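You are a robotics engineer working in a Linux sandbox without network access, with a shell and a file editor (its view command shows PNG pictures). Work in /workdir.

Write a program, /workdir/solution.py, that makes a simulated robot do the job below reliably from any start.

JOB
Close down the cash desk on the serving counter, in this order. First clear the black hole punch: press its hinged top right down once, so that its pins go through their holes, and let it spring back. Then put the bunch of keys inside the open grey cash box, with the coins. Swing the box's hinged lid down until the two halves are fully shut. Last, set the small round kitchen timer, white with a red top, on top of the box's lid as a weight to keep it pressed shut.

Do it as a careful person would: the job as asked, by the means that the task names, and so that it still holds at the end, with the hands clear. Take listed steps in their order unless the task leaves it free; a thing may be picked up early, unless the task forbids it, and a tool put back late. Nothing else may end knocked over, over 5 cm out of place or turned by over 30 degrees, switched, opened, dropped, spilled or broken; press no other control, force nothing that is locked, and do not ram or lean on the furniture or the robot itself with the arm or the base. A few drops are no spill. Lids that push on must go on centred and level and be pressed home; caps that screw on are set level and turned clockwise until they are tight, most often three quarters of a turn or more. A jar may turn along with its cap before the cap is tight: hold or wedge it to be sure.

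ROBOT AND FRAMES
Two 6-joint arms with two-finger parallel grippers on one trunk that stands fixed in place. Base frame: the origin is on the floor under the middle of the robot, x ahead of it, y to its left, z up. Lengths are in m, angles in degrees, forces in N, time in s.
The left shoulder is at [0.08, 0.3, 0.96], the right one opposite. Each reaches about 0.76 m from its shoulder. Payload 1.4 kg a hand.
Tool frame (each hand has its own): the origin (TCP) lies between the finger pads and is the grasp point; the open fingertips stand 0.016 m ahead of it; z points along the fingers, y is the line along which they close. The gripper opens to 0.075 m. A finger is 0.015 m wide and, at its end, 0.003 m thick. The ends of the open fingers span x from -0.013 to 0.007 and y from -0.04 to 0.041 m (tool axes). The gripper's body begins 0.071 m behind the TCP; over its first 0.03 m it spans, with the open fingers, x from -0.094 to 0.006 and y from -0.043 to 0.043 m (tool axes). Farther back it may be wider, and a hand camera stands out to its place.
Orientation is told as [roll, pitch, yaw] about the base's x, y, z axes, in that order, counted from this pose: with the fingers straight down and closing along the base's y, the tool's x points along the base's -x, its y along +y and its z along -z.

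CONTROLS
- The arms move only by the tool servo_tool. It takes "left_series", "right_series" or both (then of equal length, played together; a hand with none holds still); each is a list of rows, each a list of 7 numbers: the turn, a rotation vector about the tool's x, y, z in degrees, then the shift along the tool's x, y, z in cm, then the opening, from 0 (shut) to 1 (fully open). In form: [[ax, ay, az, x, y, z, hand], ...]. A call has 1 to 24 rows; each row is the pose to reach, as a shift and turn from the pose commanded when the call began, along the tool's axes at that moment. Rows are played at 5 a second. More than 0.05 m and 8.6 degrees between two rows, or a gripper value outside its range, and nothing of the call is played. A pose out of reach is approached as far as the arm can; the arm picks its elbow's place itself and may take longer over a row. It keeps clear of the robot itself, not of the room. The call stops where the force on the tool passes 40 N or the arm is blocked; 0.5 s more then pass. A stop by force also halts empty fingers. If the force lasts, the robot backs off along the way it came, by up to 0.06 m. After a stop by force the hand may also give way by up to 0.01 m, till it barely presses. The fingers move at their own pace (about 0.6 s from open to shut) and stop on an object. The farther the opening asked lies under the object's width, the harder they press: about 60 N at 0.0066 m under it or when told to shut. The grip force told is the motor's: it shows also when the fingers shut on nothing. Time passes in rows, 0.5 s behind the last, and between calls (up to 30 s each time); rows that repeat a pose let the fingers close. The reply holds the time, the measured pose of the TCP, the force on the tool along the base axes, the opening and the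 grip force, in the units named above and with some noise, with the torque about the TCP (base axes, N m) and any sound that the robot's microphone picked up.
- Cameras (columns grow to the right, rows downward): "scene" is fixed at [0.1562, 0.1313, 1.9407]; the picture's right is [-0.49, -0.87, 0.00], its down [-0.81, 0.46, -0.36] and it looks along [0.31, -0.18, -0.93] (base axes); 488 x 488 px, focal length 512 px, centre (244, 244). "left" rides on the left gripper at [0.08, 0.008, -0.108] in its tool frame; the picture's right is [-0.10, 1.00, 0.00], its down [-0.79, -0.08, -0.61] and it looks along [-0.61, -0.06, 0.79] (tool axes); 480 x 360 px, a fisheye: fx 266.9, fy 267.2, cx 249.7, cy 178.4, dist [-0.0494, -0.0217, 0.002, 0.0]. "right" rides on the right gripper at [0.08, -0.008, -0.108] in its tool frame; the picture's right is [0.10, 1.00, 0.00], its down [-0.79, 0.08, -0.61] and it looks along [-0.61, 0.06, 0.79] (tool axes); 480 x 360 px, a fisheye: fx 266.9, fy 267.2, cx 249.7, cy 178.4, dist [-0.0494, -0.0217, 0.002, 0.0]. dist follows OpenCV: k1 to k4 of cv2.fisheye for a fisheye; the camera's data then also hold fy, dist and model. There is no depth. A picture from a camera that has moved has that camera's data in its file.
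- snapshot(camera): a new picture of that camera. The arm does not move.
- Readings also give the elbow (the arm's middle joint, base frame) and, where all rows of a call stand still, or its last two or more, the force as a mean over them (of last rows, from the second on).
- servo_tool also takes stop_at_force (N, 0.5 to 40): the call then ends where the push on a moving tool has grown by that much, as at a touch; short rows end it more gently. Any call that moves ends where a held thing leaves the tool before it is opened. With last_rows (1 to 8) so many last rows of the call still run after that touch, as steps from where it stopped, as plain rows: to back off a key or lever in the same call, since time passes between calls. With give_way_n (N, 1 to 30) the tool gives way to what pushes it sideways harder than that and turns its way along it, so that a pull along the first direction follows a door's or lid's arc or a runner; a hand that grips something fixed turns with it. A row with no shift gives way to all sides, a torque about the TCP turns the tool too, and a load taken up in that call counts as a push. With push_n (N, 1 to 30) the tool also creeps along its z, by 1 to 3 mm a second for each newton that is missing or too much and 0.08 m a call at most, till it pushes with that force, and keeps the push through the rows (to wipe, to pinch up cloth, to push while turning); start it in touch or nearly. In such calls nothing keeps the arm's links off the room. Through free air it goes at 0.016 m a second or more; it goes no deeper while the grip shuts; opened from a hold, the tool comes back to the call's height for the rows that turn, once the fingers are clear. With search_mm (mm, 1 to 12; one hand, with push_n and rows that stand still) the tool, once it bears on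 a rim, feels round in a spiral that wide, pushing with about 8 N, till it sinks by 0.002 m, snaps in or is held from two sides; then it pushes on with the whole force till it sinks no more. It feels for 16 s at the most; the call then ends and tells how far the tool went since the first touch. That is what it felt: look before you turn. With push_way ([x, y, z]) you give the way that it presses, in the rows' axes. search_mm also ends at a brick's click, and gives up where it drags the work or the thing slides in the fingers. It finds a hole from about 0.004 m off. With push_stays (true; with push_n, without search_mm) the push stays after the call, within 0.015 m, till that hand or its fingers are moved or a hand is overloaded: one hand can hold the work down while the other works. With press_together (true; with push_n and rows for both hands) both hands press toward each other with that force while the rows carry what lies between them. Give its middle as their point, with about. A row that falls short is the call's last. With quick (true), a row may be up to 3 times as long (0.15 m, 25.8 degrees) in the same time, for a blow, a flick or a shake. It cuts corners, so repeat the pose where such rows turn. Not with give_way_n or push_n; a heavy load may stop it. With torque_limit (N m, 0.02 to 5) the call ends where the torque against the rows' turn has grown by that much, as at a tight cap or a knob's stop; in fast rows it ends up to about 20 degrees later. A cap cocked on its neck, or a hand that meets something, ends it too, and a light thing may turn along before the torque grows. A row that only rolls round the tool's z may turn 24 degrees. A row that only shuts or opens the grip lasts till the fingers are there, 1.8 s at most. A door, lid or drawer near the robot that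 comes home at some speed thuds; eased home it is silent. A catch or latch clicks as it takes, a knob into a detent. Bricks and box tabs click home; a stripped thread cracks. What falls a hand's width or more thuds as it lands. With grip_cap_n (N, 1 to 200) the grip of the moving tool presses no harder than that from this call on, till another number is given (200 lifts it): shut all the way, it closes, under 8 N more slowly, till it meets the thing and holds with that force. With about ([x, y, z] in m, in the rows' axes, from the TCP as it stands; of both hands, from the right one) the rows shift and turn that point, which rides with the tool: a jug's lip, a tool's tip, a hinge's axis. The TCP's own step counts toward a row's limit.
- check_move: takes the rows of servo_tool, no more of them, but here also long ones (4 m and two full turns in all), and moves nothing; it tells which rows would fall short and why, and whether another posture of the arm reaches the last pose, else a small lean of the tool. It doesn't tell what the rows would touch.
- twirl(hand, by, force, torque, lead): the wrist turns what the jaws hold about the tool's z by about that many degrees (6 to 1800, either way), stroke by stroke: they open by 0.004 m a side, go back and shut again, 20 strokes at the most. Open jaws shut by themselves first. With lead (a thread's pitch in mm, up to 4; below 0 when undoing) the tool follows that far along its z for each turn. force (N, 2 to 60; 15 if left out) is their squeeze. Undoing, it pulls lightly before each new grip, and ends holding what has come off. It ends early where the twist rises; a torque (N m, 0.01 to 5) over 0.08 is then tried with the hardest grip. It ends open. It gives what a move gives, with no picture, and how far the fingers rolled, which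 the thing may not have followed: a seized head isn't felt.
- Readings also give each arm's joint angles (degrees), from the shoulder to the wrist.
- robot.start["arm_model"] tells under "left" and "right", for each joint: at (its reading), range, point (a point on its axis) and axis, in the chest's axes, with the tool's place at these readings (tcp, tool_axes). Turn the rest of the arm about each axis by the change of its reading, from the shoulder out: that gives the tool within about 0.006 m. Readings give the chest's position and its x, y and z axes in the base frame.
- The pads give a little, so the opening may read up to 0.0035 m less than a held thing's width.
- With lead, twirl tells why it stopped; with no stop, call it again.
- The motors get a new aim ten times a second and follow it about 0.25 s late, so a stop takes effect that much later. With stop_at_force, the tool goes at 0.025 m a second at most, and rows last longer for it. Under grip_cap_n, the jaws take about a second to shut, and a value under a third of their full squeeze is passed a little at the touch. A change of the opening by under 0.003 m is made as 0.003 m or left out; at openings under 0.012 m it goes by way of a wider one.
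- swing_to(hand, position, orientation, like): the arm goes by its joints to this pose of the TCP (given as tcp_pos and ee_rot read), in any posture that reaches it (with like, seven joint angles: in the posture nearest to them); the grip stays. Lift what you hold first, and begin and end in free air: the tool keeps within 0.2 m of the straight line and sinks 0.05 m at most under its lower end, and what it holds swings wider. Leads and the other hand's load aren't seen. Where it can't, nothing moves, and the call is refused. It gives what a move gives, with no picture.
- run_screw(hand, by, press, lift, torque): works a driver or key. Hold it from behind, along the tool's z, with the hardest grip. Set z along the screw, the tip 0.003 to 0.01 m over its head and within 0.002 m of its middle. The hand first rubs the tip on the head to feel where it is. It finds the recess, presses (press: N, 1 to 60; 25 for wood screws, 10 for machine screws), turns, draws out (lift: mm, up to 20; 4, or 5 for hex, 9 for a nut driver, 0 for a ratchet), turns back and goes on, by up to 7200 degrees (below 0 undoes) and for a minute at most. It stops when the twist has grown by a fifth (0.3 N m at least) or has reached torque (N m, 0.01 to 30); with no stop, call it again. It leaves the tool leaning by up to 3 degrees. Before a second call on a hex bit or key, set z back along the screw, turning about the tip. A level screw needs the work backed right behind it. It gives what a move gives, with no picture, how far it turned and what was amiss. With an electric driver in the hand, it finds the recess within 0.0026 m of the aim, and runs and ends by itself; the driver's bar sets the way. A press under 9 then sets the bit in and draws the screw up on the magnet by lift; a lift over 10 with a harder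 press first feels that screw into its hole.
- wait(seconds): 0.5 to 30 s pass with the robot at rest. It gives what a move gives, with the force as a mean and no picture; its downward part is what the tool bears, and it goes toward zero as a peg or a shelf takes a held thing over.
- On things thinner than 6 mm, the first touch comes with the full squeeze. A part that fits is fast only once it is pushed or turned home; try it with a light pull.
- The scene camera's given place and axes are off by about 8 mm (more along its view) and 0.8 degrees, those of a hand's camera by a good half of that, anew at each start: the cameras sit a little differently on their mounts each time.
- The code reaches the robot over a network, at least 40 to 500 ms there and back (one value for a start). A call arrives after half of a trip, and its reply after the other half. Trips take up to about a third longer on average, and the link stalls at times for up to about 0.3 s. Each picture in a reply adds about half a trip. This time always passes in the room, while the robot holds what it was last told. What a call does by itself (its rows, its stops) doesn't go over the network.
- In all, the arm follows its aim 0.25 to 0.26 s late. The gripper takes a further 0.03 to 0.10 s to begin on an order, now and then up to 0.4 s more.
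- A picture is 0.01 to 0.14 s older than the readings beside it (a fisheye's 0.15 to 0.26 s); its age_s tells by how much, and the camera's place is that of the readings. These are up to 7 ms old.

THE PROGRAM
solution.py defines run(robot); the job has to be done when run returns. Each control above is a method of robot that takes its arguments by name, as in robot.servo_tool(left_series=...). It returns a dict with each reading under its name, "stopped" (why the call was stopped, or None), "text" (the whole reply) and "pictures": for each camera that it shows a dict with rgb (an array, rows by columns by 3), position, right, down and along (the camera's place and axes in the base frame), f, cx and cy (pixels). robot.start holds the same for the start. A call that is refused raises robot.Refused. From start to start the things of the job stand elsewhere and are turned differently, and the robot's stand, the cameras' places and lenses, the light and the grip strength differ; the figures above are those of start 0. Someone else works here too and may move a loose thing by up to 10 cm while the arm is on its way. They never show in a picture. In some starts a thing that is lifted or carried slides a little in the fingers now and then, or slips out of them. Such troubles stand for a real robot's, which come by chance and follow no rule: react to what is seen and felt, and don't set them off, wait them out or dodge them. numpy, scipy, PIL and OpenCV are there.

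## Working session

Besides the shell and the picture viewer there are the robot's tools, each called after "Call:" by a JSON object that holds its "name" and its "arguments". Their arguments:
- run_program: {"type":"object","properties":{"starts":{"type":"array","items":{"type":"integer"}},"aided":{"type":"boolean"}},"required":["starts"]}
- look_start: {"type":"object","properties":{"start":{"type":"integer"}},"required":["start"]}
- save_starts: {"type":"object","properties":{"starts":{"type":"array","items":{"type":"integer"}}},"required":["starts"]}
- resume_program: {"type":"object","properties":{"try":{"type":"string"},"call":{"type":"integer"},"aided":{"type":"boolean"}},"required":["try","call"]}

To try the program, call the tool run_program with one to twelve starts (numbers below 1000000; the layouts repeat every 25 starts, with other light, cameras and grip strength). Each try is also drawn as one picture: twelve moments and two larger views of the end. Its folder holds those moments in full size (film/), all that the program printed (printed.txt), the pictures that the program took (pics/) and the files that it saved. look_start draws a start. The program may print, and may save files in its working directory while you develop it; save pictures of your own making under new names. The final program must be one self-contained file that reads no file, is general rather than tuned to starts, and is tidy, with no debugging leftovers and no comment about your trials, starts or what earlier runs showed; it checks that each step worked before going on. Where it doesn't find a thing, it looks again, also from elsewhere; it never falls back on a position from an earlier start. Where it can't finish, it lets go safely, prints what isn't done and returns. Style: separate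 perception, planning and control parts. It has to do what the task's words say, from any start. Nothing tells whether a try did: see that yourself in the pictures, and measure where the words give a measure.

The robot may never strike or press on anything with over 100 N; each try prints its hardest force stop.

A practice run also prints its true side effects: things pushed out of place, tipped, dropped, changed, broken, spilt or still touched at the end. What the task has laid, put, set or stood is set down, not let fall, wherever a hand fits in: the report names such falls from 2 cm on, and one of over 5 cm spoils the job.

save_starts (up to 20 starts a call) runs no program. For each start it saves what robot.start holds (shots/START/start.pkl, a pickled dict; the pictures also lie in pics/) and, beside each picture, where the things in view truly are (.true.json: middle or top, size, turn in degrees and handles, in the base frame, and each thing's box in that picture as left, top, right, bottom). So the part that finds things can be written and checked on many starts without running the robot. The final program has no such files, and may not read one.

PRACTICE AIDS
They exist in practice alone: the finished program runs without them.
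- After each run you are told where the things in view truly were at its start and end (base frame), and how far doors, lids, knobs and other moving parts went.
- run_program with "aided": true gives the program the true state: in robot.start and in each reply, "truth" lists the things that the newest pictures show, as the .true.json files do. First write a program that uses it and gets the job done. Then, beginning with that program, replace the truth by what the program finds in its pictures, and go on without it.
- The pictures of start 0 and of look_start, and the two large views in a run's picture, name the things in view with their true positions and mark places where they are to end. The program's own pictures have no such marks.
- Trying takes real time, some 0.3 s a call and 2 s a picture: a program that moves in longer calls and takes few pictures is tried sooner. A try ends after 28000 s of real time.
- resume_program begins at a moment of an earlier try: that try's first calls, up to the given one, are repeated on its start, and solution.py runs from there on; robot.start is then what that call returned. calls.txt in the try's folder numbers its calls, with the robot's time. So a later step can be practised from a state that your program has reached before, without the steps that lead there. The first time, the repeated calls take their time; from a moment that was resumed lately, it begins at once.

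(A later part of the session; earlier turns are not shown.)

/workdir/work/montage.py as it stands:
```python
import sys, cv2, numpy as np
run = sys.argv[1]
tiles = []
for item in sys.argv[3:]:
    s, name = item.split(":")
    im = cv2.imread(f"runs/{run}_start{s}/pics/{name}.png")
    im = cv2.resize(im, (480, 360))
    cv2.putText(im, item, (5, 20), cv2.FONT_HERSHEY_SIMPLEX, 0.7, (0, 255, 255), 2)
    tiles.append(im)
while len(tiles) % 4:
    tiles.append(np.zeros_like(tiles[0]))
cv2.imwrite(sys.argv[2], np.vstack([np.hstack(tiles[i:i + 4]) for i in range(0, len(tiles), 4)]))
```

View /workdir/work/m.png

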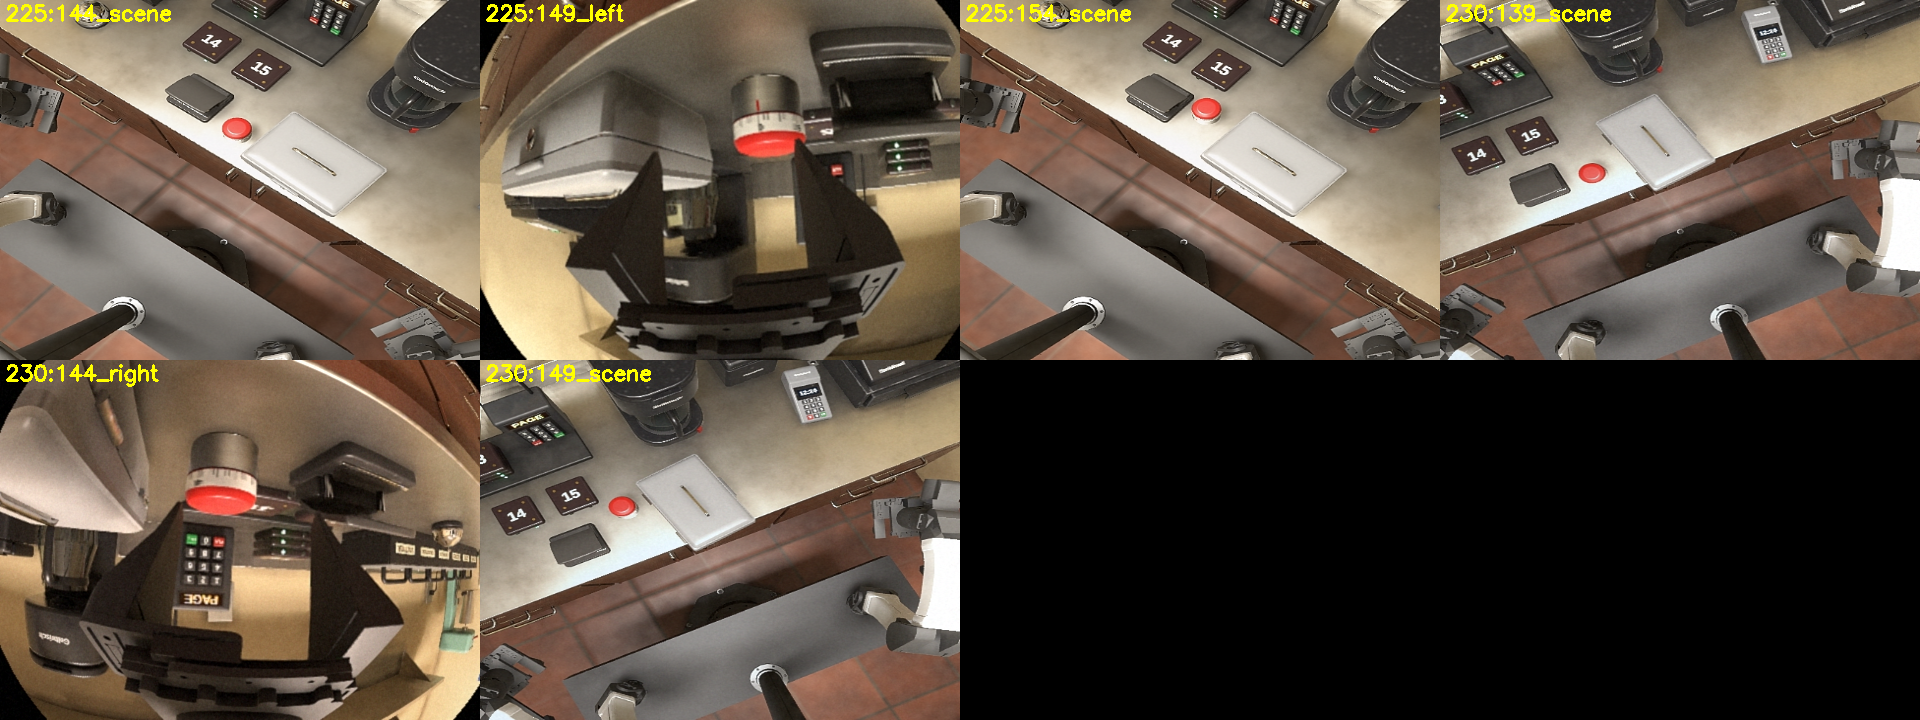

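Call:
{"name": "run_program", "arguments": {"starts": [236,237,238,239,240,241,242,243,244,245,246,247]}}

```text
start 236: the program ran to its end; ended at 416 s after 176 calls; force stops 0; side effects: none; picture: runs/030_start236/film.png
truly, at the start (base frame, m): hole punch lever middle [0.56, 0.26, 0.938], turned to -0.0 degrees (shut 0.0, open 16.0); bunch of keys middle [0.583, -0.342, 0.883], turned 108.0 degrees; cash box top [0.571, -0.087, 0.884], turned 61.0 degrees; cash box lid middle [0.457, -0.025, 1.014], turned to 105.0 degrees (shut 0.0, open 105.0); kitchen timer middle [0.541, 0.139, 0.897], turned 137.0 degrees; hole punch middle [0.57, 0.26, 0.899], turned -90.0 degrees; coin middle [0.517, -0.145, 0.885], turned 5.0 degrees; coin middle [0.563, -0.166, 0.885], turned 165.0 degrees; dial middle [0.541, 0.139, 0.928], turned to 0.0 degrees (shut 0.0, open 355.0); coin middle [0.538, -0.099, 0.885], turned -35.0 degrees; coin middle [0.583, -0.12, 0.885], turned 125.0 degrees; cash box middle [0.571, -0.087, 0.906], turned 61.0 degrees; coin middle [0.559, -0.054, 0.885], turned -75.0 degrees; coin middle [0.604, -0.075, 0.885], turned 85.0 degrees; card reader cancel key middle [0.69, -0.411, 0.905], slid to -0.0 (shut 0.0, open 0.002); card reader enter key middle [0.685, -0.443, 0.905], slid to -0.0 (shut 0.0, open 0.002)
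truly, at the end (base frame, m): hole punch lever middle [0.56, 0.26, 0.938], turned to -0.0 degrees (shut 0.0, open 16.0); cash box lid middle [0.573, -0.088, 0.956], turned to -0.0 degrees (shut 0.0, open 105.0); kitchen timer middle [0.612, -0.107, 0.98], turned 80.0 degrees; hole punch middle [0.57, 0.26, 0.899], turned -90.0 degrees
truly, parts that move: hole punch lever turns from 0 (shut) to 16 (open) degrees: -0 at the start, -0 to 16 on the way, -0 at the end; cash box lid turns from 0 (shut) to 105 (open) degrees: 105 at the start, -0 to 105 on the way, -0 at the end; dial turns from 0 (shut) to 355 (open) degrees: 0 at the start, 0 to 0.1 on the way, 0.1 at the end; card reader cancel key slides from 0 (shut) to 2 (open) mm: -0 at the start, -0 to -0 on the way, -0 at the end; card reader enter key slides from 0 (shut) to 2 (open) mm: -0 at the start, -0 to -0 on the way, -0 at the end; card reader five key slides from 0 (shut) to 2 (open) mm: -0 at the start, -0 to -0 on the way, -0 at the end; butter lid turns from 0 (shut) to 95 (open) degrees: -0 at the start, -0 to -0 on the way, -0 at the end; pager one key slides from 0 (shut) to 4 (open) mm: -0 at the start, -0 to -0 on the way, -0 at the end
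stow_keys: the hand does not see the keys as expected
The cash desk is closed down.

start 237: the program ran to its end; ended at 345 s after 162 calls; force stops 0; side effects: none; picture: runs/030_start237/film.png
truly, at the start (base frame, m): hole punch lever middle [0.51, 0.16, 0.938], turned to -0.0 degrees (shut 0.0, open 16.0); bunch of keys middle [0.455, -0.395, 0.883], turned -58.0 degrees; cash box top [0.531, -0.164, 0.884], turned 43.0 degrees; cash box lid middle [0.442, -0.069, 1.014], turned to 105.0 degrees (shut 0.0, open 105.0); kitchen timer middle [0.454, 0.052, 0.897], turned 91.0 degrees; coin middle [0.462, -0.202, 0.885], turned -13.0 degrees; coin middle [0.498, -0.236, 0.885], turned 147.0 degrees; coin middle [0.496, -0.165, 0.885], turned -53.0 degrees; coin middle [0.532, -0.199, 0.885], turned 107.0 degrees; hole punch middle [0.52, 0.16, 0.899], turned -90.0 degrees; cash box middle [0.531, -0.164, 0.906], turned 43.0 degrees; coin middle [0.53, -0.129, 0.885], turned -93.0 degrees; dial middle [0.454, 0.052, 0.928], turned to 0.0 degrees (shut 0.0, open 355.0); coin middle [0.566, -0.163, 0.885], turned 67.0 degrees; coin middle [0.564, -0.092, 0.885], turned -133.0 degrees; desk bell middle [0.57, 0.52, 0.911], turned 90.0 degrees
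truly, at the end (base frame, m): hole punch lever middle [0.51, 0.16, 0.938], turned to -0.0 degrees (shut 0.0, open 16.0); cash box lid middle [0.533, -0.166, 0.956], turned to -0.0 degrees (shut 0.0, open 105.0); kitchen timer middle [0.562, -0.196, 0.98], turned 22.0 degrees; desk bell middle [0.57, 0.52, 0.911], turned 90.0 degrees; dial middle [0.562, -0.196, 1.01], turned to 0.0 degrees (shut 0.0, open 355.0); hole punch middle [0.52, 0.16, 0.899], turned -90.0 degrees; cash box middle [0.531, -0.164, 0.906], turned 43.0 degrees
truly, parts that move: hole punch lever turns from 0 (shut) to 16 (open) degrees: -0 at the start, -0 to 16 on the way, -0 at the end; cash box lid turns from 0 (shut) to 105 (open) degrees: 105 at the start, -0 to 105 on the way, -0 at the end; dial turns from 0 (shut) to 355 (open) degrees: 0 at the start, 0 to 0 on the way, 0 at the end; card reader enter key slides from 0 (shut) to 2 (open) mm: -0 at the start, -0 to -0 on the way, -0 at the end; pager one key slides from 0 (shut) to 4 (open) mm: -0 at the start, -0 to -0 on the way, -0 at the end; butter lid turns from 0 (shut) to 95 (open) degrees: -0 at the start, -0 to -0 on the way, -0 at the end; coffee machine switch turns from -7 (shut) to 7 (open) degrees: -7 at the start, -7 to -7 on the way, -7 at the end; card reader cancel key slides from 0 (shut) to 2 (open) mm: -0 at the start, -0 to -0 on the way, -0 at the end
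The cash desk is closed down.

start 238: the program ran to its end; ended at 340 s after 167 calls; force stops 0; side effects: none; picture: runs/030_start238/film.png
truly, at the start (base frame, m): hole punch lever middle [0.51, 0.21, 0.938], turned to -0.0 degrees (shut 0.0, open 16.0); bunch of keys middle [0.473, -0.435, 0.883], turned -48.0 degrees; cash box top [0.503, -0.127, 0.884], turned -86.0 degrees; cash box lid middle [0.633, -0.118, 1.014], turned to 105.0 degrees (shut 0.0, open 105.0); kitchen timer middle [0.479, 0.083, 0.897], turned 117.0 degrees; coin middle [0.489, -0.205, 0.885], turned -102.0 degrees; coin middle [0.482, -0.155, 0.885], turned -62.0 degrees; hole punch middle [0.52, 0.21, 0.899], turned -90.0 degrees; coin middle [0.538, -0.198, 0.885], turned 98.0 degrees; coin middle [0.475, -0.106, 0.885], turned -22.0 degrees; cash box middle [0.503, -0.127, 0.906], turned -86.0 degrees; coin middle [0.531, -0.148, 0.885], turned 138.0 degrees; dial middle [0.479, 0.083, 0.928], turned to 0.0 degrees (shut 0.0, open 355.0); coin middle [0.468, -0.056, 0.885], turned 18.0 degrees; coin middle [0.524, -0.099, 0.885], turned 178.0 degrees; coin middle [0.517, -0.049, 0.885], turned -142.0 degrees
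truly, at the end (base frame, m): hole punch lever middle [0.51, 0.21, 0.938], turned to -0.0 degrees (shut 0.0, open 16.0); bunch of keys middle [0.493, -0.126, 0.889], turned -25.0 degrees; cash box top [0.503, -0.127, 0.884], turned -86.0 degrees; cash box lid middle [0.501, -0.127, 0.956], turned to -0.0 degrees (shut 0.0, open 105.0); kitchen timer middle [0.461, -0.13, 0.98], turned 101.0 degrees; coin middle [0.489, -0.205, 0.885], turned -102.0 degrees; dial middle [0.461, -0.13, 1.01], turned to 0.0 degrees (shut 0.0, open 355.0); hole punch middle [0.52, 0.21, 0.899], turned -90.0 degrees; desk bell middle [0.57, 0.57, 0.911], turned 90.0 degrees; coin middle [0.482, -0.155, 0.885], turned -62.0 degrees; coin middle [0.538, -0.198, 0.885], turned 98.0 degrees; cash box middle [0.503, -0.127, 0.906], turned -86.0 degrees; coin middle [0.475, -0.106, 0.885], turned -22.0 degrees; card reader enter key middle [0.635, -0.493, 0.905], slid to -0.0 (shut 0.0, open 0.002); card reader cancel key middle [0.64, -0.461, 0.905], slid to -0.0 (shut 0.0, open 0.002); coin middle [0.531, -0.148, 0.885], turned 138.0 degrees
truly, parts that move: hole punch lever turns from 0 (shut) to 16 (open) degrees: -0 at the start, -0 to 16 on the way, -0 at the end; cash box lid turns from 0 (shut) to 105 (open) degrees: 105 at the start, -0 to 105 on the way, -0 at the end; dial turns from 0 (shut) to 355 (open) degrees: 0 at the start, 0 to 0 on the way, 0 at the end; card reader cancel key slides from 0 (shut) to 2 (open) mm: -0 at the start, -0 to -0 on the way, -0 at the end; card reader enter key slides from 0 (shut) to 2 (open) mm: -0 at the start, -0 to -0 on the way, -0 at the end; pager three key slides from 0 (shut) to 4 (open) mm: -0 at the start, -0 to -0 on the way, -0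 at the end; pager two key slides from 0 (shut) to 4 (open) mm: -0 at the start, -0 to -0 on the way, -0 at the end; coffee machine switch turns from -7 (shut) to 7 (open) degrees: -7 at the start, -7 to -7 on the way, -7 at the end
The cash desk is closed down.

start 239: the program ran to its end; ended at 384 s after 168 calls; force stops 0; side effects: none; picture: runs/030_start239/film.png
truly, at the start (base frame, m): hole punch lever middle [0.51, 0.21, 0.938], turned to -0.0 degrees (shut 0.0, open 16.0); bunch of keys middle [0.599, -0.328, 0.883], turned 54.0 degrees; cash box top [0.528, -0.107, 0.884], turned 96.0 degrees; cash box lid middle [0.399, -0.121, 1.014], turned to 105.0 degrees (shut 0.0, open 105.0); kitchen timer middle [0.453, 0.093, 0.897], turned -64.0 degrees; hole punch middle [0.52, 0.21, 0.899], turned -90.0 degrees; coin middle [0.517, -0.185, 0.885], turned 40.0 degrees; dial middle [0.453, 0.093, 0.928], turned to 0.0 degrees (shut 0.0, open 355.0); coin middle [0.508, -0.136, 0.885], turned 0.0 degrees; coin middle [0.499, -0.087, 0.885], turned -40.0 degrees; coin middle [0.566, -0.176, 0.885], turned -160.0 degrees; cash box middle [0.528, -0.107, 0.906], turned 96.0 degrees; coin middle [0.557, -0.127, 0.885], turned 160.0 degrees; coin middle [0.49, -0.038, 0.885], turned -80.0 degrees; coin middle [0.548, -0.078, 0.885], turned 120.0 degrees; coin middle [0.539, -0.029, 0.885], turned 80.0 degrees
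truly, at the end (base frame, m): hole punch lever middle [0.51, 0.21, 0.938], turned to -0.0 degrees (shut 0.0, open 16.0); bunch of keys middle [0.539, -0.105, 0.888], turned 70.0 degrees; cash box top [0.529, -0.108, 0.884], turned 95.0 degrees; cash box lid middle [0.532, -0.108, 0.956], turned to -0.0 degrees (shut 0.0, open 105.0); kitchen timer middle [0.57, -0.104, 0.98], turned -86.0 degrees; hole punch middle [0.52, 0.21, 0.899], turned -90.0 degrees; coin middle [0.517, -0.186, 0.885], turned 39.0 degrees; coin middle [0.509, -0.137, 0.885], turned -1.0 degrees; card reader enter key middle [0.635, -0.493, 0.905], slid to -0.0 (shut 0.0, open 0.002); card reader cancel key middle [0.64, -0.461, 0.905], slid to -0.0 (shut 0.0, open 0.002); coin middle [0.566, -0.178, 0.885], turned -161.0 degrees
truly, parts that move: hole punch lever turns from 0 (shut) to 16 (open) degrees: -0 at the start, -0 to 16 on the way, -0 at the end; cash box lid turns from 0 (shut) to 105 (open) degrees: 105 at the start, -0 to 105 on the way, -0 at the end; dial turns from 0 (shut) to 355 (open) degrees: 0 at the start, 0 to 0 on the way, 0 at the end; card reader cancel key slides from 0 (shut) to 2 (open) mm: -0 at the start, -0 to -0 on the way, -0 at the end; card reader enter key slides from 0 (shut) to 2 (open) mm: -0 at the start, -0 to -0 on the way, -0 at the end; card reader five key slides from 0 (shut) to 2 (open) mm: -0 at the start, -0 to -0 on the way, -0 at the end; coffee machine switch turns from -7 (shut) to 7 (open) degrees: -7 at the start, -7 to -7 on the way, -7 at the end; butter lid turns from 0 (shut) to 95 (open) degrees: -0 at the start, -0 to -0 on the way, -0 at the end
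The cash desk is closed down.

start 240: the program ran to its end; ended at 504 s after 237 calls; force stops 0; side effects: none; picture: runs/030_start240/film.png
truly, at the start (base frame, m): hole punch lever middle [0.51, 0.16, 0.938], turned to -0.0 degrees (shut 0.0, open 16.0); bunch of keys middle [0.537, -0.416, 0.883], turned -47.0 degrees; cash box top [0.56, -0.173, 0.884], turned 85.0 degrees; cash box lid middle [0.43, -0.163, 1.014], turned to 105.0 degrees (shut 0.0, open 105.0); kitchen timer middle [0.44, 0.037, 0.897], turned 154.0 degrees; coin middle [0.534, -0.248, 0.885], turned 29.0 degrees; hole punch middle [0.52, 0.16, 0.899], turned -90.0 degrees; coin middle [0.584, -0.248, 0.885], turned -171.0 degrees; coin middle [0.535, -0.198, 0.885], turned -11.0 degrees; card reader cancel key middle [0.64, -0.511, 0.905], slid to -0.0 (shut 0.0, open 0.002); card reader enter key middle [0.635, -0.543, 0.905], slid to -0.0 (shut 0.0, open 0.002); dial middle [0.44, 0.037, 0.928], turned to 0.0 degrees (shut 0.0, open 355.0); coin middle [0.585, -0.198, 0.885], turned 149.0 degrees; cash box middle [0.56, -0.173, 0.906], turned 85.0 degrees; coin middle [0.535, -0.148, 0.885], turned -51.0 degrees; card reader five key middle [0.669, -0.533, 0.911], slid to -0.0 (shut 0.0, open 0.002)
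truly, at the end (base frame, m): hole punch lever middle [0.51, 0.16, 0.938], turned to -0.0 degrees (shut 0.0, open 16.0); bunch of keys middle [0.535, -0.241, 0.889], turned 0.0 degrees; cash box top [0.562, -0.175, 0.884], turned 84.0 degrees; cash box lid middle [0.564, -0.175, 0.956], turned to -0.0 degrees (shut 0.0, open 105.0); kitchen timer middle [0.605, -0.174, 0.98], turned 111.0 degrees; desk bell middle [0.57, 0.52, 0.911], turned 90.0 degrees; coin middle [0.536, -0.199, 0.885], turned -12.0 degrees; hole punch middle [0.52, 0.16, 0.899], turned -90.0 degrees; coin middle [0.585, -0.251, 0.885], turned -172.0 degrees; cash box middle [0.562, -0.175, 0.906], turned 84.0 degrees; coin middle [0.538, -0.149, 0.885], turned -52.0 degrees; card reader cancel key middle [0.64, -0.511, 0.905], slid to -0.0 (shut 0.0, open 0.002); card reader enter key middle [0.635, -0.543, 0.905], slid to -0.0 (shut 0.0, open 0.002); coin middle [0.586, -0.201, 0.885], turned 148.0 degrees; dial middle [0.605, -0.174, 1.01], turned to 0.0 degrees (shut 0.0, open 355.0)
truly, parts that move: hole punch lever turns from 0 (shut) to 16 (open) degrees: -0 at the start, -0 to 16 on the way, -0 at the end; cash box lid turns from 0 (shut) to 105 (open) degrees: 105 at the start, -0 to 105 on the way, -0 at the end; card reader cancel key slides from 0 (shut) to 2 (open) mm: -0 at the start, -0 to -0 on the way, -0 at the end; card reader enter key slides from 0 (shut) to 2 (open) mm: -0 at the start, -0 to -0 on the way, -0 at the end; dial turns from 0 (shut) to 355 (open) degrees: 0 at the start, 0 to 0 on the way, 0 at the end; card reader five key slides from 0 (shut) to 2 (open) mm: -0 at the start, -0 to -0 on the way, -0 at the end; butter lid turns from 0 (shut) to 95 (open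) degrees: -0 at the start, -0 to -0 on the way, -0 at the end; pager one key slides from 0 (shut) to 4 (open) mm: -0 at the start, -0 to -0 on the way, -0 at the end
stow_keys: the right arm was stopped: stopped in row 4 (right hand): the held thing left the tool; the commanded pose is now the measured one
stow_keys: the keys are not seen in the box
weight_lid: the timer does not find the lid
The cash desk is closed down.

start 241: the program ran to its end; ended at 322 s after 157 calls; force stops 0; side effects: none; picture: runs/030_start241/film.png
truly, at the start (base frame, m): hole punch lever middle [0.51, 0.21, 0.938], turned to -0.0 degrees (shut 0.0, open 16.0); bunch of keys middle [0.459, -0.344, 0.883], turned 88.0 degrees; cash box top [0.55, -0.1, 0.884], turned -94.0 degrees; cash box lid middle [0.68, -0.109, 1.014], turned to 105.0 degrees (shut 0.0, open 105.0); kitchen timer middle [0.554, 0.093, 0.897], turned -119.0 degrees; hole punch middle [0.52, 0.21, 0.899], turned -90.0 degrees; coin middle [0.525, -0.175, 0.885], turned -110.0 degrees; coin middle [0.525, -0.125, 0.885], turned -70.0 degrees; coin middle [0.575, -0.175, 0.885], turned 90.0 degrees; coin middle [0.525, -0.075, 0.885], turned -30.0 degrees; cash box middle [0.55, -0.1, 0.906], turned -94.0 degrees; coin middle [0.575, -0.125, 0.885], turned 130.0 degrees; dial middle [0.554, 0.093, 0.928], turned to 0.0 degrees (shut 0.0, open 355.0); coin middle [0.575, -0.075, 0.885], turned 170.0 degrees; coin middle [0.525, -0.025, 0.885], turned 10.0 degrees; guest pager middle [0.67, 0.3, 0.89], turned -90.0 degrees
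truly, at the end (base frame, m): hole punch lever middle [0.51, 0.21, 0.938], turned to -0.0 degrees (shut 0.0, open 16.0); cash box lid middle [0.547, -0.098, 0.956], turned to -0.0 degrees (shut 0.0, open 105.0); kitchen timer middle [0.51, -0.094, 0.98], turned -126.0 degrees; hole punch middle [0.52, 0.21, 0.899], turned -90.0 degrees; dial middle [0.51, -0.094, 1.01], turned to 0.0 degrees (shut 0.0, open 355.0); card reader enter key middle [0.635, -0.493, 0.905], slid to -0.0 (shut 0.0, open 0.002); card reader cancel key middle [0.64, -0.461, 0.905], slid to -0.0 (shut 0.0, open 0.002)
truly, parts that move: hole punch lever turns from 0 (shut) to 16 (open) degrees: -0 at the start, -0 to 16 on the way, -0 at the end; cash box lid turns from 0 (shut) to 105 (open) degrees: 105 at the start, -0 to 105 on the way, -0 at the end; dial turns from 0 (shut) to 355 (open) degrees: 0 at the start, 0 to 0 on the way, 0 at the end; card reader cancel key slides from 0 (shut) to 2 (open) mm: -0 at the start, -0 to -0 on the way, -0 at the end; card reader enter key slides from 0 (shut) to 2 (open) mm: -0 at the start, -0 to -0 on the way, -0 at the end; pager one key slides from 0 (shut) to 4 (open) mm: -0 at the start, -0 to -0 on the way, -0 at the end; pager four key slides from 0 (shut) to 4 (open) mm: -0 at the start, -0 to -0 on the way, -0 at the end; pager three key slides from 0 (shut) to 4 (open) mm: -0 at the start, -0 to -0 on the way, -0 at the end
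swing_lid: the left hand met something on its way
The cash desk is closed down.

start 242: the program ran to its end; ended at 316 s after 162 calls; force stops 0; side effects: none; picture: runs/030_start242/film.png
truly, at the start (base frame, m): hole punch lever middle [0.51, 0.21, 0.938], turned to -0.0 degrees (shut 0.0, open 16.0); bunch of keys middle [0.538, -0.296, 0.883], turned -13.0 degrees; cash box top [0.546, -0.12, 0.884], turned 4.0 degrees; cash box lid middle [0.537, 0.01, 1.014], turned to 105.0 degrees (shut 0.0, open 105.0); kitchen timer middle [0.533, 0.079, 0.897], turned 108.0 degrees; coin middle [0.475, -0.155, 0.885], turned 108.0 degrees; hole punch middle [0.52, 0.21, 0.899], turned -90.0 degrees; coin middle [0.468, -0.106, 0.885], turned -52.0 degrees; coin middle [0.525, -0.148, 0.885], turned 68.0 degrees; coin middle [0.518, -0.099, 0.885], turned -92.0 degrees; cash box middle [0.546, -0.12, 0.906], turned 4.0 degrees; coin middle [0.574, -0.141, 0.885], turned 28.0 degrees; dial middle [0.533, 0.079, 0.928], turned to 0.0 degrees (shut 0.0, open 355.0); coin middle [0.567, -0.092, 0.885], turned -132.0 degrees; coin middle [0.624, -0.134, 0.885], turned -12.0 degrees; guest pager middle [0.67, 0.3, 0.89], turned -90.0 degrees
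truly, at the end (base frame, m): hole punch lever middle [0.51, 0.21, 0.938], turned to -0.0 degrees (shut 0.0, open 16.0); cash box lid middle [0.546, -0.122, 0.956], turned to -0.0 degrees (shut 0.0, open 105.0); kitchen timer middle [0.556, -0.163, 0.98], turned 41.0 degrees; hole punch middle [0.52, 0.21, 0.899], turned -90.0 degrees; desk bell middle [0.57, 0.57, 0.911], turned 90.0 degrees; dial middle [0.556, -0.163, 1.01], turned to 0.1 degrees (shut 0.0, open 355.0); card reader cancel key middle [0.64, -0.461, 0.905], slid to -0.0 (shut 0.0, open 0.002)
truly, parts that move: hole punch lever turns from 0 (shut) to 16 (open) degrees: -0 at the start, -0 to 16 on the way, -0 at the end; cash box lid turns from 0 (shut) to 105 (open) degrees: 105 at the start, -0 to 105 on the way, -0 at the end; dial turns from 0 (shut) to 355 (open) degrees: 0 at the start, 0 to 0.1 on the way, 0.1 at the end; card reader cancel key slides from 0 (shut) to 2 (open) mm: -0 at the start, -0 to -0 on the way, -0 at the end; card reader enter key slides from 0 (shut) to 2 (open) mm: -0 at the start, -0 to -0 on the way, -0 at the end; butter lid turns from 0 (shut) to 95 (open) degrees: -0 at the start, -0 to -0 on the way, -0 at the end; card reader five key slides from 0 (shut) to 2 (open) mm: -0 at the start, -0 to -0 on the way, -0 at the end; pager one key slides from 0 (shut) to 4 (open) mm: -0 at the start, -0 to -0 on the way, -0 at the end
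The cash desk is closed down.

start 243: the program ran to its end; ended at 346 s after 154 calls; force stops 0; side effects: none; picture: runs/030_start243/film.png
truly, at the start (base frame, m): hole punch lever middle [0.51, 0.21, 0.938], turned to -0.0 degrees (shut 0.0, open 16.0); bunch of keys middle [0.502, -0.339, 0.883], turned 26.0 degrees; cash box top [0.531, -0.128, 0.884], turned 10.0 degrees; cash box lid middle [0.508, 0.0, 1.014], turned to 105.0 degrees (shut 0.0, open 105.0); kitchen timer middle [0.569, 0.08, 0.897], turned 168.0 degrees; coin middle [0.464, -0.17, 0.885], turned 114.0 degrees; coin middle [0.452, -0.122, 0.885], turned -46.0 degrees; hole punch middle [0.52, 0.21, 0.899], turned -90.0 degrees; coin middle [0.513, -0.158, 0.885], turned 74.0 degrees; coin middle [0.501, -0.11, 0.885], turned -86.0 degrees; cash box middle [0.531, -0.128, 0.906], turned 10.0 degrees; coin middle [0.561, -0.146, 0.885], turned 34.0 degrees; coin middle [0.549, -0.098, 0.885], turned -126.0 degrees; coin middle [0.61, -0.134, 0.885], turned -6.0 degrees; dial middle [0.569, 0.08, 0.928], turned to 0.0 degrees (shut 0.0, open 355.0); coin middle [0.598, -0.086, 0.885], turned -166.0 degrees
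truly, at the end (base frame, m): hole punch lever middle [0.51, 0.21, 0.938], turned to -0.0 degrees (shut 0.0, open 16.0); cash box lid middle [0.531, -0.13, 0.956], turned to -0.0 degrees (shut 0.0, open 105.0); kitchen timer middle [0.539, -0.171, 0.98], turned 99.0 degrees; desk bell middle [0.57, 0.57, 0.911], turned 90.0 degrees; hole punch middle [0.52, 0.21, 0.899], turned -90.0 degrees; dial middle [0.539, -0.171, 1.01], turned to 0.0 degrees (shut 0.0, open 355.0); card reader enter key middle [0.635, -0.493, 0.905], slid to -0.0 (shut 0.0, open 0.002); card reader cancel key middle [0.64, -0.461, 0.905], slid to -0.0 (shut 0.0, open 0.002); cash box middle [0.531, -0.128, 0.906], turned 10.0 degrees
truly, parts that move: hole punch lever turns from 0 (shut) to 16 (open) degrees: -0 at the start, -0 to 16 on the way, -0 at the end; cash box lid turns from 0 (shut) to 105 (open) degrees: 105 at the start, -0 to 105 on the way, -0 at the end; dial turns from 0 (shut) to 355 (open) degrees: 0 at the start, 0 to 0 on the way, 0 at the end; card reader cancel key slides from 0 (shut) to 2 (open) mm: -0 at the start, -0 to -0 on the way, -0 at the end; card reader enter key slides from 0 (shut) to 2 (open) mm: -0 at the start, -0 to -0 on the way, -0 at the end; coffee machine switch turns from -7 (shut) to 7 (open) degrees: -7 at the start, -7 to -7 on the way, -7 at the end; butter lid turns from 0 (shut) to 95 (open) degrees: -0 at the start, -0 to -0 on the way, -0 at the end; pager one key slides from 0 (shut) to 4 (open) mm: -0 at the start, -0 to -0 on the way, -0 at the end
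The cash desk is closed down.

start 244: the program ran to its end; ended at 380 s after 165 calls; force stops 0; side effects: none; picture: runs/030_start244/film.png
truly, at the start (base frame, m): hole punch lever middle [0.51, 0.21, 0.938], turned to -0.0 degrees (shut 0.0, open 16.0); bunch of keys middle [0.548, -0.405, 0.883], turned 173.0 degrees; cash box top [0.502, -0.134, 0.884], turned -176.0 degrees; cash box lid middle [0.51, -0.264, 1.014], turned to 105.0 degrees (shut 0.0, open 105.0); kitchen timer middle [0.571, 0.082, 0.897], turned 86.0 degrees; hole punch middle [0.52, 0.21, 0.899], turned -90.0 degrees; coin middle [0.431, -0.169, 0.885], turned 8.0 degrees; coin middle [0.481, -0.162, 0.885], turned 48.0 degrees; card reader cancel key middle [0.64, -0.461, 0.905], slid to -0.0 (shut 0.0, open 0.002); card reader enter key middle [0.635, -0.493, 0.905], slid to -0.0 (shut 0.0, open 0.002); coin middle [0.424, -0.119, 0.885], turned 168.0 degrees; coin middle [0.53, -0.155, 0.885], turned 88.0 degrees; cash box middle [0.502, -0.134, 0.906], turned -176.0 degrees; card reader five key middle [0.669, -0.483, 0.911], slid to -0.0 (shut 0.0, open 0.002); coin middle [0.474, -0.113, 0.885], turned -152.0 degrees; coin middle [0.58, -0.149, 0.885], turned 128.0 degrees
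truly, at the end (base frame, m): hole punch lever middle [0.51, 0.21, 0.938], turned to -0.0 degrees (shut 0.0, open 16.0); cash box lid middle [0.502, -0.132, 0.956], turned to -0.0 degrees (shut 0.0, open 105.0); kitchen timer middle [0.498, -0.093, 0.98], turned 11.0 degrees; hole punch middle [0.52, 0.21, 0.899], turned -90.0 degrees; cash box middle [0.502, -0.134, 0.906], turned -176.0 degrees; dial middle [0.498, -0.093, 1.01], turned to 0.0 degrees (shut 0.0, open 355.0); card reader enter key middle [0.635, -0.493, 0.905], slid to -0.0 (shut 0.0, open 0.002); card reader cancel key middle [0.64, -0.461, 0.905], slid to -0.0 (shut 0.0, open 0.002)
truly, parts that move: hole punch lever turns from 0 (shut) to 16 (open) degrees: -0 at the start, -0 to 16 on the way, -0 at the end; cash box lid turns from 0 (shut) to 105 (open) degrees: 105 at the start, -0 to 105 on the way, -0 at the end; card reader cancel key slides from 0 (shut) to 2 (open) mm: -0 at the start, -0 to -0 on the way, -0 at the end; card reader enter key slides from 0 (shut) to 2 (open) mm: -0 at the start, -0 to -0 on the way, -0 at the end; card reader five key slides from 0 (shut) to 2 (open) mm: -0 at the start, -0 to -0 on the way, -0 at the end; dial turns from 0 (shut) to 355 (open) degrees: 0 at the start, 0 to 0 on the way, 0 at the end; coffee machine switch turns from -7 (shut) to 7 (open) degrees: -7 at the start, -7 to -7 on the way, -7 at the end; butter lid turns from 0 (shut) to 95 (open) degrees: -0 at the start, -0 to -0 on the way, -0 at the end
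stow_keys: the keys have moved
The cash desk is closed down.

start 245: the program ran to its end; ended at 353 s after 147 calls; force stops 0; side effects: none; picture: runs/030_start245/film.png
truly, at the start (base frame, m): hole punch lever middle [0.46, 0.16, 0.938], turned to -0.0 degrees (shut 0.0, open 16.0); bunch of keys middle [0.477, -0.47, 0.883], turned -156.0 degrees; cash box top [0.465, -0.163, 0.884], turned -137.0 degrees; cash box lid middle [0.554, -0.258, 1.014], turned to 105.0 degrees (shut 0.0, open 105.0); kitchen timer middle [0.483, 0.04, 0.897], turned 12.0 degrees; coin middle [0.432, -0.235, 0.885], turned 47.0 degrees; coin middle [0.395, -0.201, 0.885], turned -153.0 degrees; hole punch middle [0.47, 0.16, 0.899], turned -90.0 degrees; coin middle [0.466, -0.198, 0.885], turned 87.0 degrees; coin middle [0.43, -0.164, 0.885], turned -113.0 degrees; cash box middle [0.465, -0.163, 0.906], turned -137.0 degrees; coin middle [0.5, -0.162, 0.885], turned 127.0 degrees; coin middle [0.464, -0.128, 0.885], turned -73.0 degrees; desk bell middle [0.52, 0.52, 0.911], turned 90.0 degrees; dial middle [0.483, 0.04, 0.928], turned to 0.0 degrees (shut 0.0, open 355.0); guest pager middle [0.62, 0.25, 0.89], turned -90.0 degrees
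truly, at the end (base frame, m): hole punch lever middle [0.46, 0.16, 0.938], turned to -0.0 degrees (shut 0.0, open 16.0); bunch of keys middle [0.459, -0.158, 0.888], turned 178.0 degrees; cash box top [0.465, -0.163, 0.884], turned -137.0 degrees; cash box lid middle [0.463, -0.161, 0.956], turned to -0.0 degrees (shut 0.0, open 105.0); kitchen timer middle [0.433, -0.134, 0.98], turned -42.0 degrees; coin middle [0.432, -0.235, 0.885], turned 47.0 degrees; desk bell middle [0.52, 0.52, 0.911], turned 90.0 degrees; dial middle [0.433, -0.134, 1.01], turned to 0.0 degrees (shut 0.0, open 355.0); coin middle [0.466, -0.198, 0.885], turned 87.0 degrees; hole punch middle [0.47, 0.16, 0.899], turned -90.0 degrees; cash box middle [0.465, -0.163, 0.906], turned -137.0 degrees; card reader cancel key middle [0.59, -0.511, 0.905], slid to -0.0 (shut 0.0, open 0.002); card reader enter key middle [0.585, -0.543, 0.905], slid to -0.0 (shut 0.0, open 0.002); coin middle [0.5, -0.162, 0.885], turned 127.0 degrees; card reader five key middle [0.619, -0.533, 0.911], slid to -0.0 (shut 0.0, open 0.002); guest pager middle [0.62, 0.25, 0.89], turned -90.0 degrees
truly, parts that move: hole punch lever turns from 0 (shut) to 16 (open) degrees: -0 at the start, -0 to 16 on the way, -0 at the end; cash box lid turns from 0 (shut) to 105 (open) degrees: 105 at the start, -0 to 105 on the way, -0 at the end; dial turns from 0 (shut) to 355 (open) degrees: 0 at the start, 0 to 0 on the way, 0 at the end; card reader cancel key slides from 0 (shut) to 2 (open) mm: -0 at the start, -0 to -0 on the way, -0 at the end; card reader enter key slides from 0 (shut) to 2 (open) mm: -0 at the start, -0 to -0 on the way, -0 at the end; pager three key slides from 0 (shut) to 4 (open) mm: -0 at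 the start, -0 to -0 on the way, -0 at the end; pager two key slides from 0 (shut) to 4 (open) mm: -0 at the start, -0 to -0 on the way, -0 at the end; pager six key slides from 0 (shut) to 4 (open) mm: -0 at the start, -0 to -0 on the way, -0 at the end
The cash desk is closed down.

start 246: the program ran to its end; ended at 333 s after 173 calls; force stops 0; side effects: none; picture: runs/030_start246/film.png
truly, at the start (base frame, m): hole punch lever middle [0.56, 0.26, 0.938], turned to -0.0 degrees (shut 0.0, open 16.0); bunch of keys middle [0.502, -0.221, 0.883], turned -58.0 degrees; cash box top [0.568, -0.035, 0.884], turned 8.0 degrees; cash box lid middle [0.549, 0.094, 1.014], turned to 105.0 degrees (shut 0.0, open 105.0); kitchen timer middle [0.543, 0.127, 0.897], turned -57.0 degrees; hole punch middle [0.57, 0.26, 0.899], turned -90.0 degrees; dial middle [0.543, 0.127, 0.928], turned to 0.0 degrees (shut 0.0, open 355.0); coin middle [0.5, -0.076, 0.885], turned 113.0 degrees; coin middle [0.549, -0.065, 0.885], turned 72.0 degrees; coin middle [0.489, -0.027, 0.885], turned -48.0 degrees; cash box middle [0.568, -0.035, 0.906], turned 8.0 degrees; coin middle [0.538, -0.016, 0.885], turned -88.0 degrees; coin middle [0.598, -0.054, 0.885], turned 32.0 degrees; card reader cancel key middle [0.69, -0.411, 0.905], slid to -0.0 (shut 0.0, open 0.002); guest pager middle [0.72, 0.35, 0.89], turned -90.0 degrees; card reader enter key middle [0.685, -0.443, 0.905], slid to -0.0 (shut 0.0, open 0.002)
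truly, at the end (base frame, m): hole punch lever middle [0.56, 0.26, 0.938], turned to -0.0 degrees (shut 0.0, open 16.0); cash box lid middle [0.568, -0.037, 0.956], turned to -0.0 degrees (shut 0.0, open 105.0); kitchen timer middle [0.557, 0.009, 0.98], turned -86.0 degrees; hole punch middle [0.57, 0.26, 0.899], turned -90.0 degrees
truly, parts that move: hole punch lever turns from 0 (shut) to 16 (open) degrees: -0 at the start, -0 to 16 on the way, -0 at the end; cash box lid turns from 0 (shut) to 105 (open) degrees: 105 at the start, -0 to 105 on the way, -0 at the end; dial turns from 0 (shut) to 355 (open) degrees: 0 at the start, 0 to 0.5 on the way, 0.3 at the end; card reader cancel key slides from 0 (shut) to 2 (open) mm: -0 at the start, -0 to -0 on the way, -0 at the end; card reader enter key slides from 0 (shut) to 2 (open) mm: -0 at the start, -0 to -0 on the way, -0 at the end; card reader five key slides from 0 (shut) to 2 (open) mm: -0 at the start, -0 to -0 on the way, -0 at the end; butter lid turns from 0 (shut) to 95 (open) degrees: -0 at the start, -0 to -0 on the way, -0 at the end; coffee machine switch turns from -7 (shut) to 7 (open) degrees: -7 at the start, -7 to -7 on the way, -7 at the end
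weight_lid: the hand does not see the timer as expected
The cash desk is closed down.

start 247: the program ran to its end; ended at 377 s after 178 calls; force stops 0; side effects: none; picture: runs/030_start247/film.png
truly, at the start (base frame, m): hole punch lever middle [0.56, 0.26, 0.938], turned to -0.0 degrees (shut 0.0, open 16.0); bunch of keys middle [0.613, -0.316, 0.883], turned 16.0 degrees; cash box top [0.566, -0.097, 0.884], turned -86.0 degrees; cash box lid middle [0.696, -0.087, 1.014], turned to 105.0 degrees (shut 0.0, open 105.0); kitchen timer middle [0.485, 0.135, 0.897], turned -86.0 degrees; hole punch middle [0.57, 0.26, 0.899], turned -90.0 degrees; dial middle [0.485, 0.135, 0.928], turned to 0.0 degrees (shut 0.0, open 355.0); coin middle [0.552, -0.175, 0.885], turned -101.0 degrees; coin middle [0.545, -0.125, 0.885], turned -61.0 degrees; coin middle [0.602, -0.167, 0.885], turned 98.0 degrees; cash box middle [0.566, -0.097, 0.906], turned -86.0 degrees; coin middle [0.538, -0.076, 0.885], turned -21.0 degrees; coin middle [0.594, -0.118, 0.885], turned 138.0 degrees; coin middle [0.587, -0.069, 0.885], turned 179.0 degrees; coin middle [0.53, -0.027, 0.885], turned 19.0 degrees; card reader cancel key middle [0.69, -0.411, 0.905], slid to -0.0 (shut 0.0, open 0.002)
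truly, at the end (base frame, m): hole punch lever middle [0.56, 0.26, 0.938], turned to -0.0 degrees (shut 0.0, open 16.0); bunch of keys middle [0.545, -0.067, 0.888], turned -33.0 degrees; cash box top [0.566, -0.097, 0.884], turned -86.0 degrees; cash box lid middle [0.564, -0.097, 0.956], turned to -0.0 degrees (shut 0.0, open 105.0); kitchen timer middle [0.524, -0.1, 0.98], turned -133.0 degrees; hole punch middle [0.57, 0.26, 0.899], turned -90.0 degrees; coin middle [0.552, -0.175, 0.885], turned -102.0 degrees; dial middle [0.524, -0.1, 1.01], turned to 0.0 degrees (shut 0.0, open 355.0); coin middle [0.546, -0.125, 0.885], turned -61.0 degrees
truly, parts that move: hole punch lever turns from 0 (shut) to 16 (open) degrees: -0 at the start, -0 to 16 on the way, -0 at the end; cash box lid turns from 0 (shut) to 105 (open) degrees: 105 at the start, -0 to 105 on the way, -0 at the end; dial turns from 0 (shut) to 355 (open) degrees: 0 at the start, 0 to 0 on the way, 0 at the end; card reader cancel key slides from 0 (shut) to 2 (open) mm: -0 at the start, -0 to -0 on the way, -0 at the end; card reader enter key slides from 0 (shut) to 2 (open) mm: -0 at the start, -0 to -0 on the way, -0 at the end; coffee machine switch turns from -7 (shut) to 7 (open) degrees: -7 at the start, -7 to -7 on the way, -7 at the end; butter lid turns from 0 (shut) to 95 (open) degrees: -0 at the start, -0 to -0 on the way, -0 at the end; pager one key slides from 0 (shut) to 4 (open) mm: -0 at the start, -0 to -0 on the way, -0 at the end
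stow_keys: the keys have moved
The cash desk is closed down.
```

```bash
cd /workdir && cat work/keysin.py && python3 work/keysin.py 030; echo; sed -n 1,400p runs/030_start241/calls.txt | cut -c1-170 | sed -n 95,135p
```

```text
"""Montage of the picture taken after the keys' release: the second one before the lid's survey."""
import sys, glob, os, subprocess
run = sys.argv[1]; items = []
for D in sorted(glob.glob(f"runs/{run}_*")):
    names = [os.path.basename(p)[:-4] for p in sorted(glob.glob(D + "/pics/*.png"))]
    num = [int(n[:3]) for n in names]
    gaps = [(num[i] - num[i - 1], i) for i in range(1, len(names)) if names[i].endswith("scene")]
    i = max(gaps)[1] - 2
    while names[i].endswith("scene"): i -= 1
    items.append(D.split("start")[1] + ":" + names[i])
subprocess.run(["python3", "work/montage.py", run, "work/m.png"] + items + sys.argv[2:])

95 213.8 s servo_tool
96 214.8 s servo_tool
97 215.9 s servo_tool
98 217.3 s servo_tool
99 218.3 s servo_tool
100 219.2 s servo_tool
101 220.2 s servo_tool
102 221.1 s servo_tool
103 222.2 s servo_tool
104 223.2 s servo_tool
105 224.2 s servo_tool
106 224.9 s servo_tool
107 226.4 s servo_tool
108 227.4 s servo_tool
109 228.3 s servo_tool
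110 229.2 s servo_tool
111 230.2 s servo_tool
112 231.6 s servo_tool
113 234.0 s servo_tool
114 239.4 s servo_tool
115 242.3 s servo_tool
116 242.4 s snapshot
117 255.5 s servo_tool
118 257.9 s servo_tool
119 260.7 s servo_tool
120 260.9 s snapshot
121 262.8 s servo_tool
122 263.8 s servo_tool
123 263.8 s snapshot
124 265.7 s servo_tool
125 267.1 s servo_tool
126 267.9 s servo_tool
127 268.6 s servo_tool
128 268.7 s snapshot
129 271.9 s servo_tool
130 272.9 s servo_tool
131 274.3 s servo_tool
132 275.6 s servo_tool
133 276.6 s servo_tool
134 276.7 s snapshot
135 282.5 s servo_tool
```

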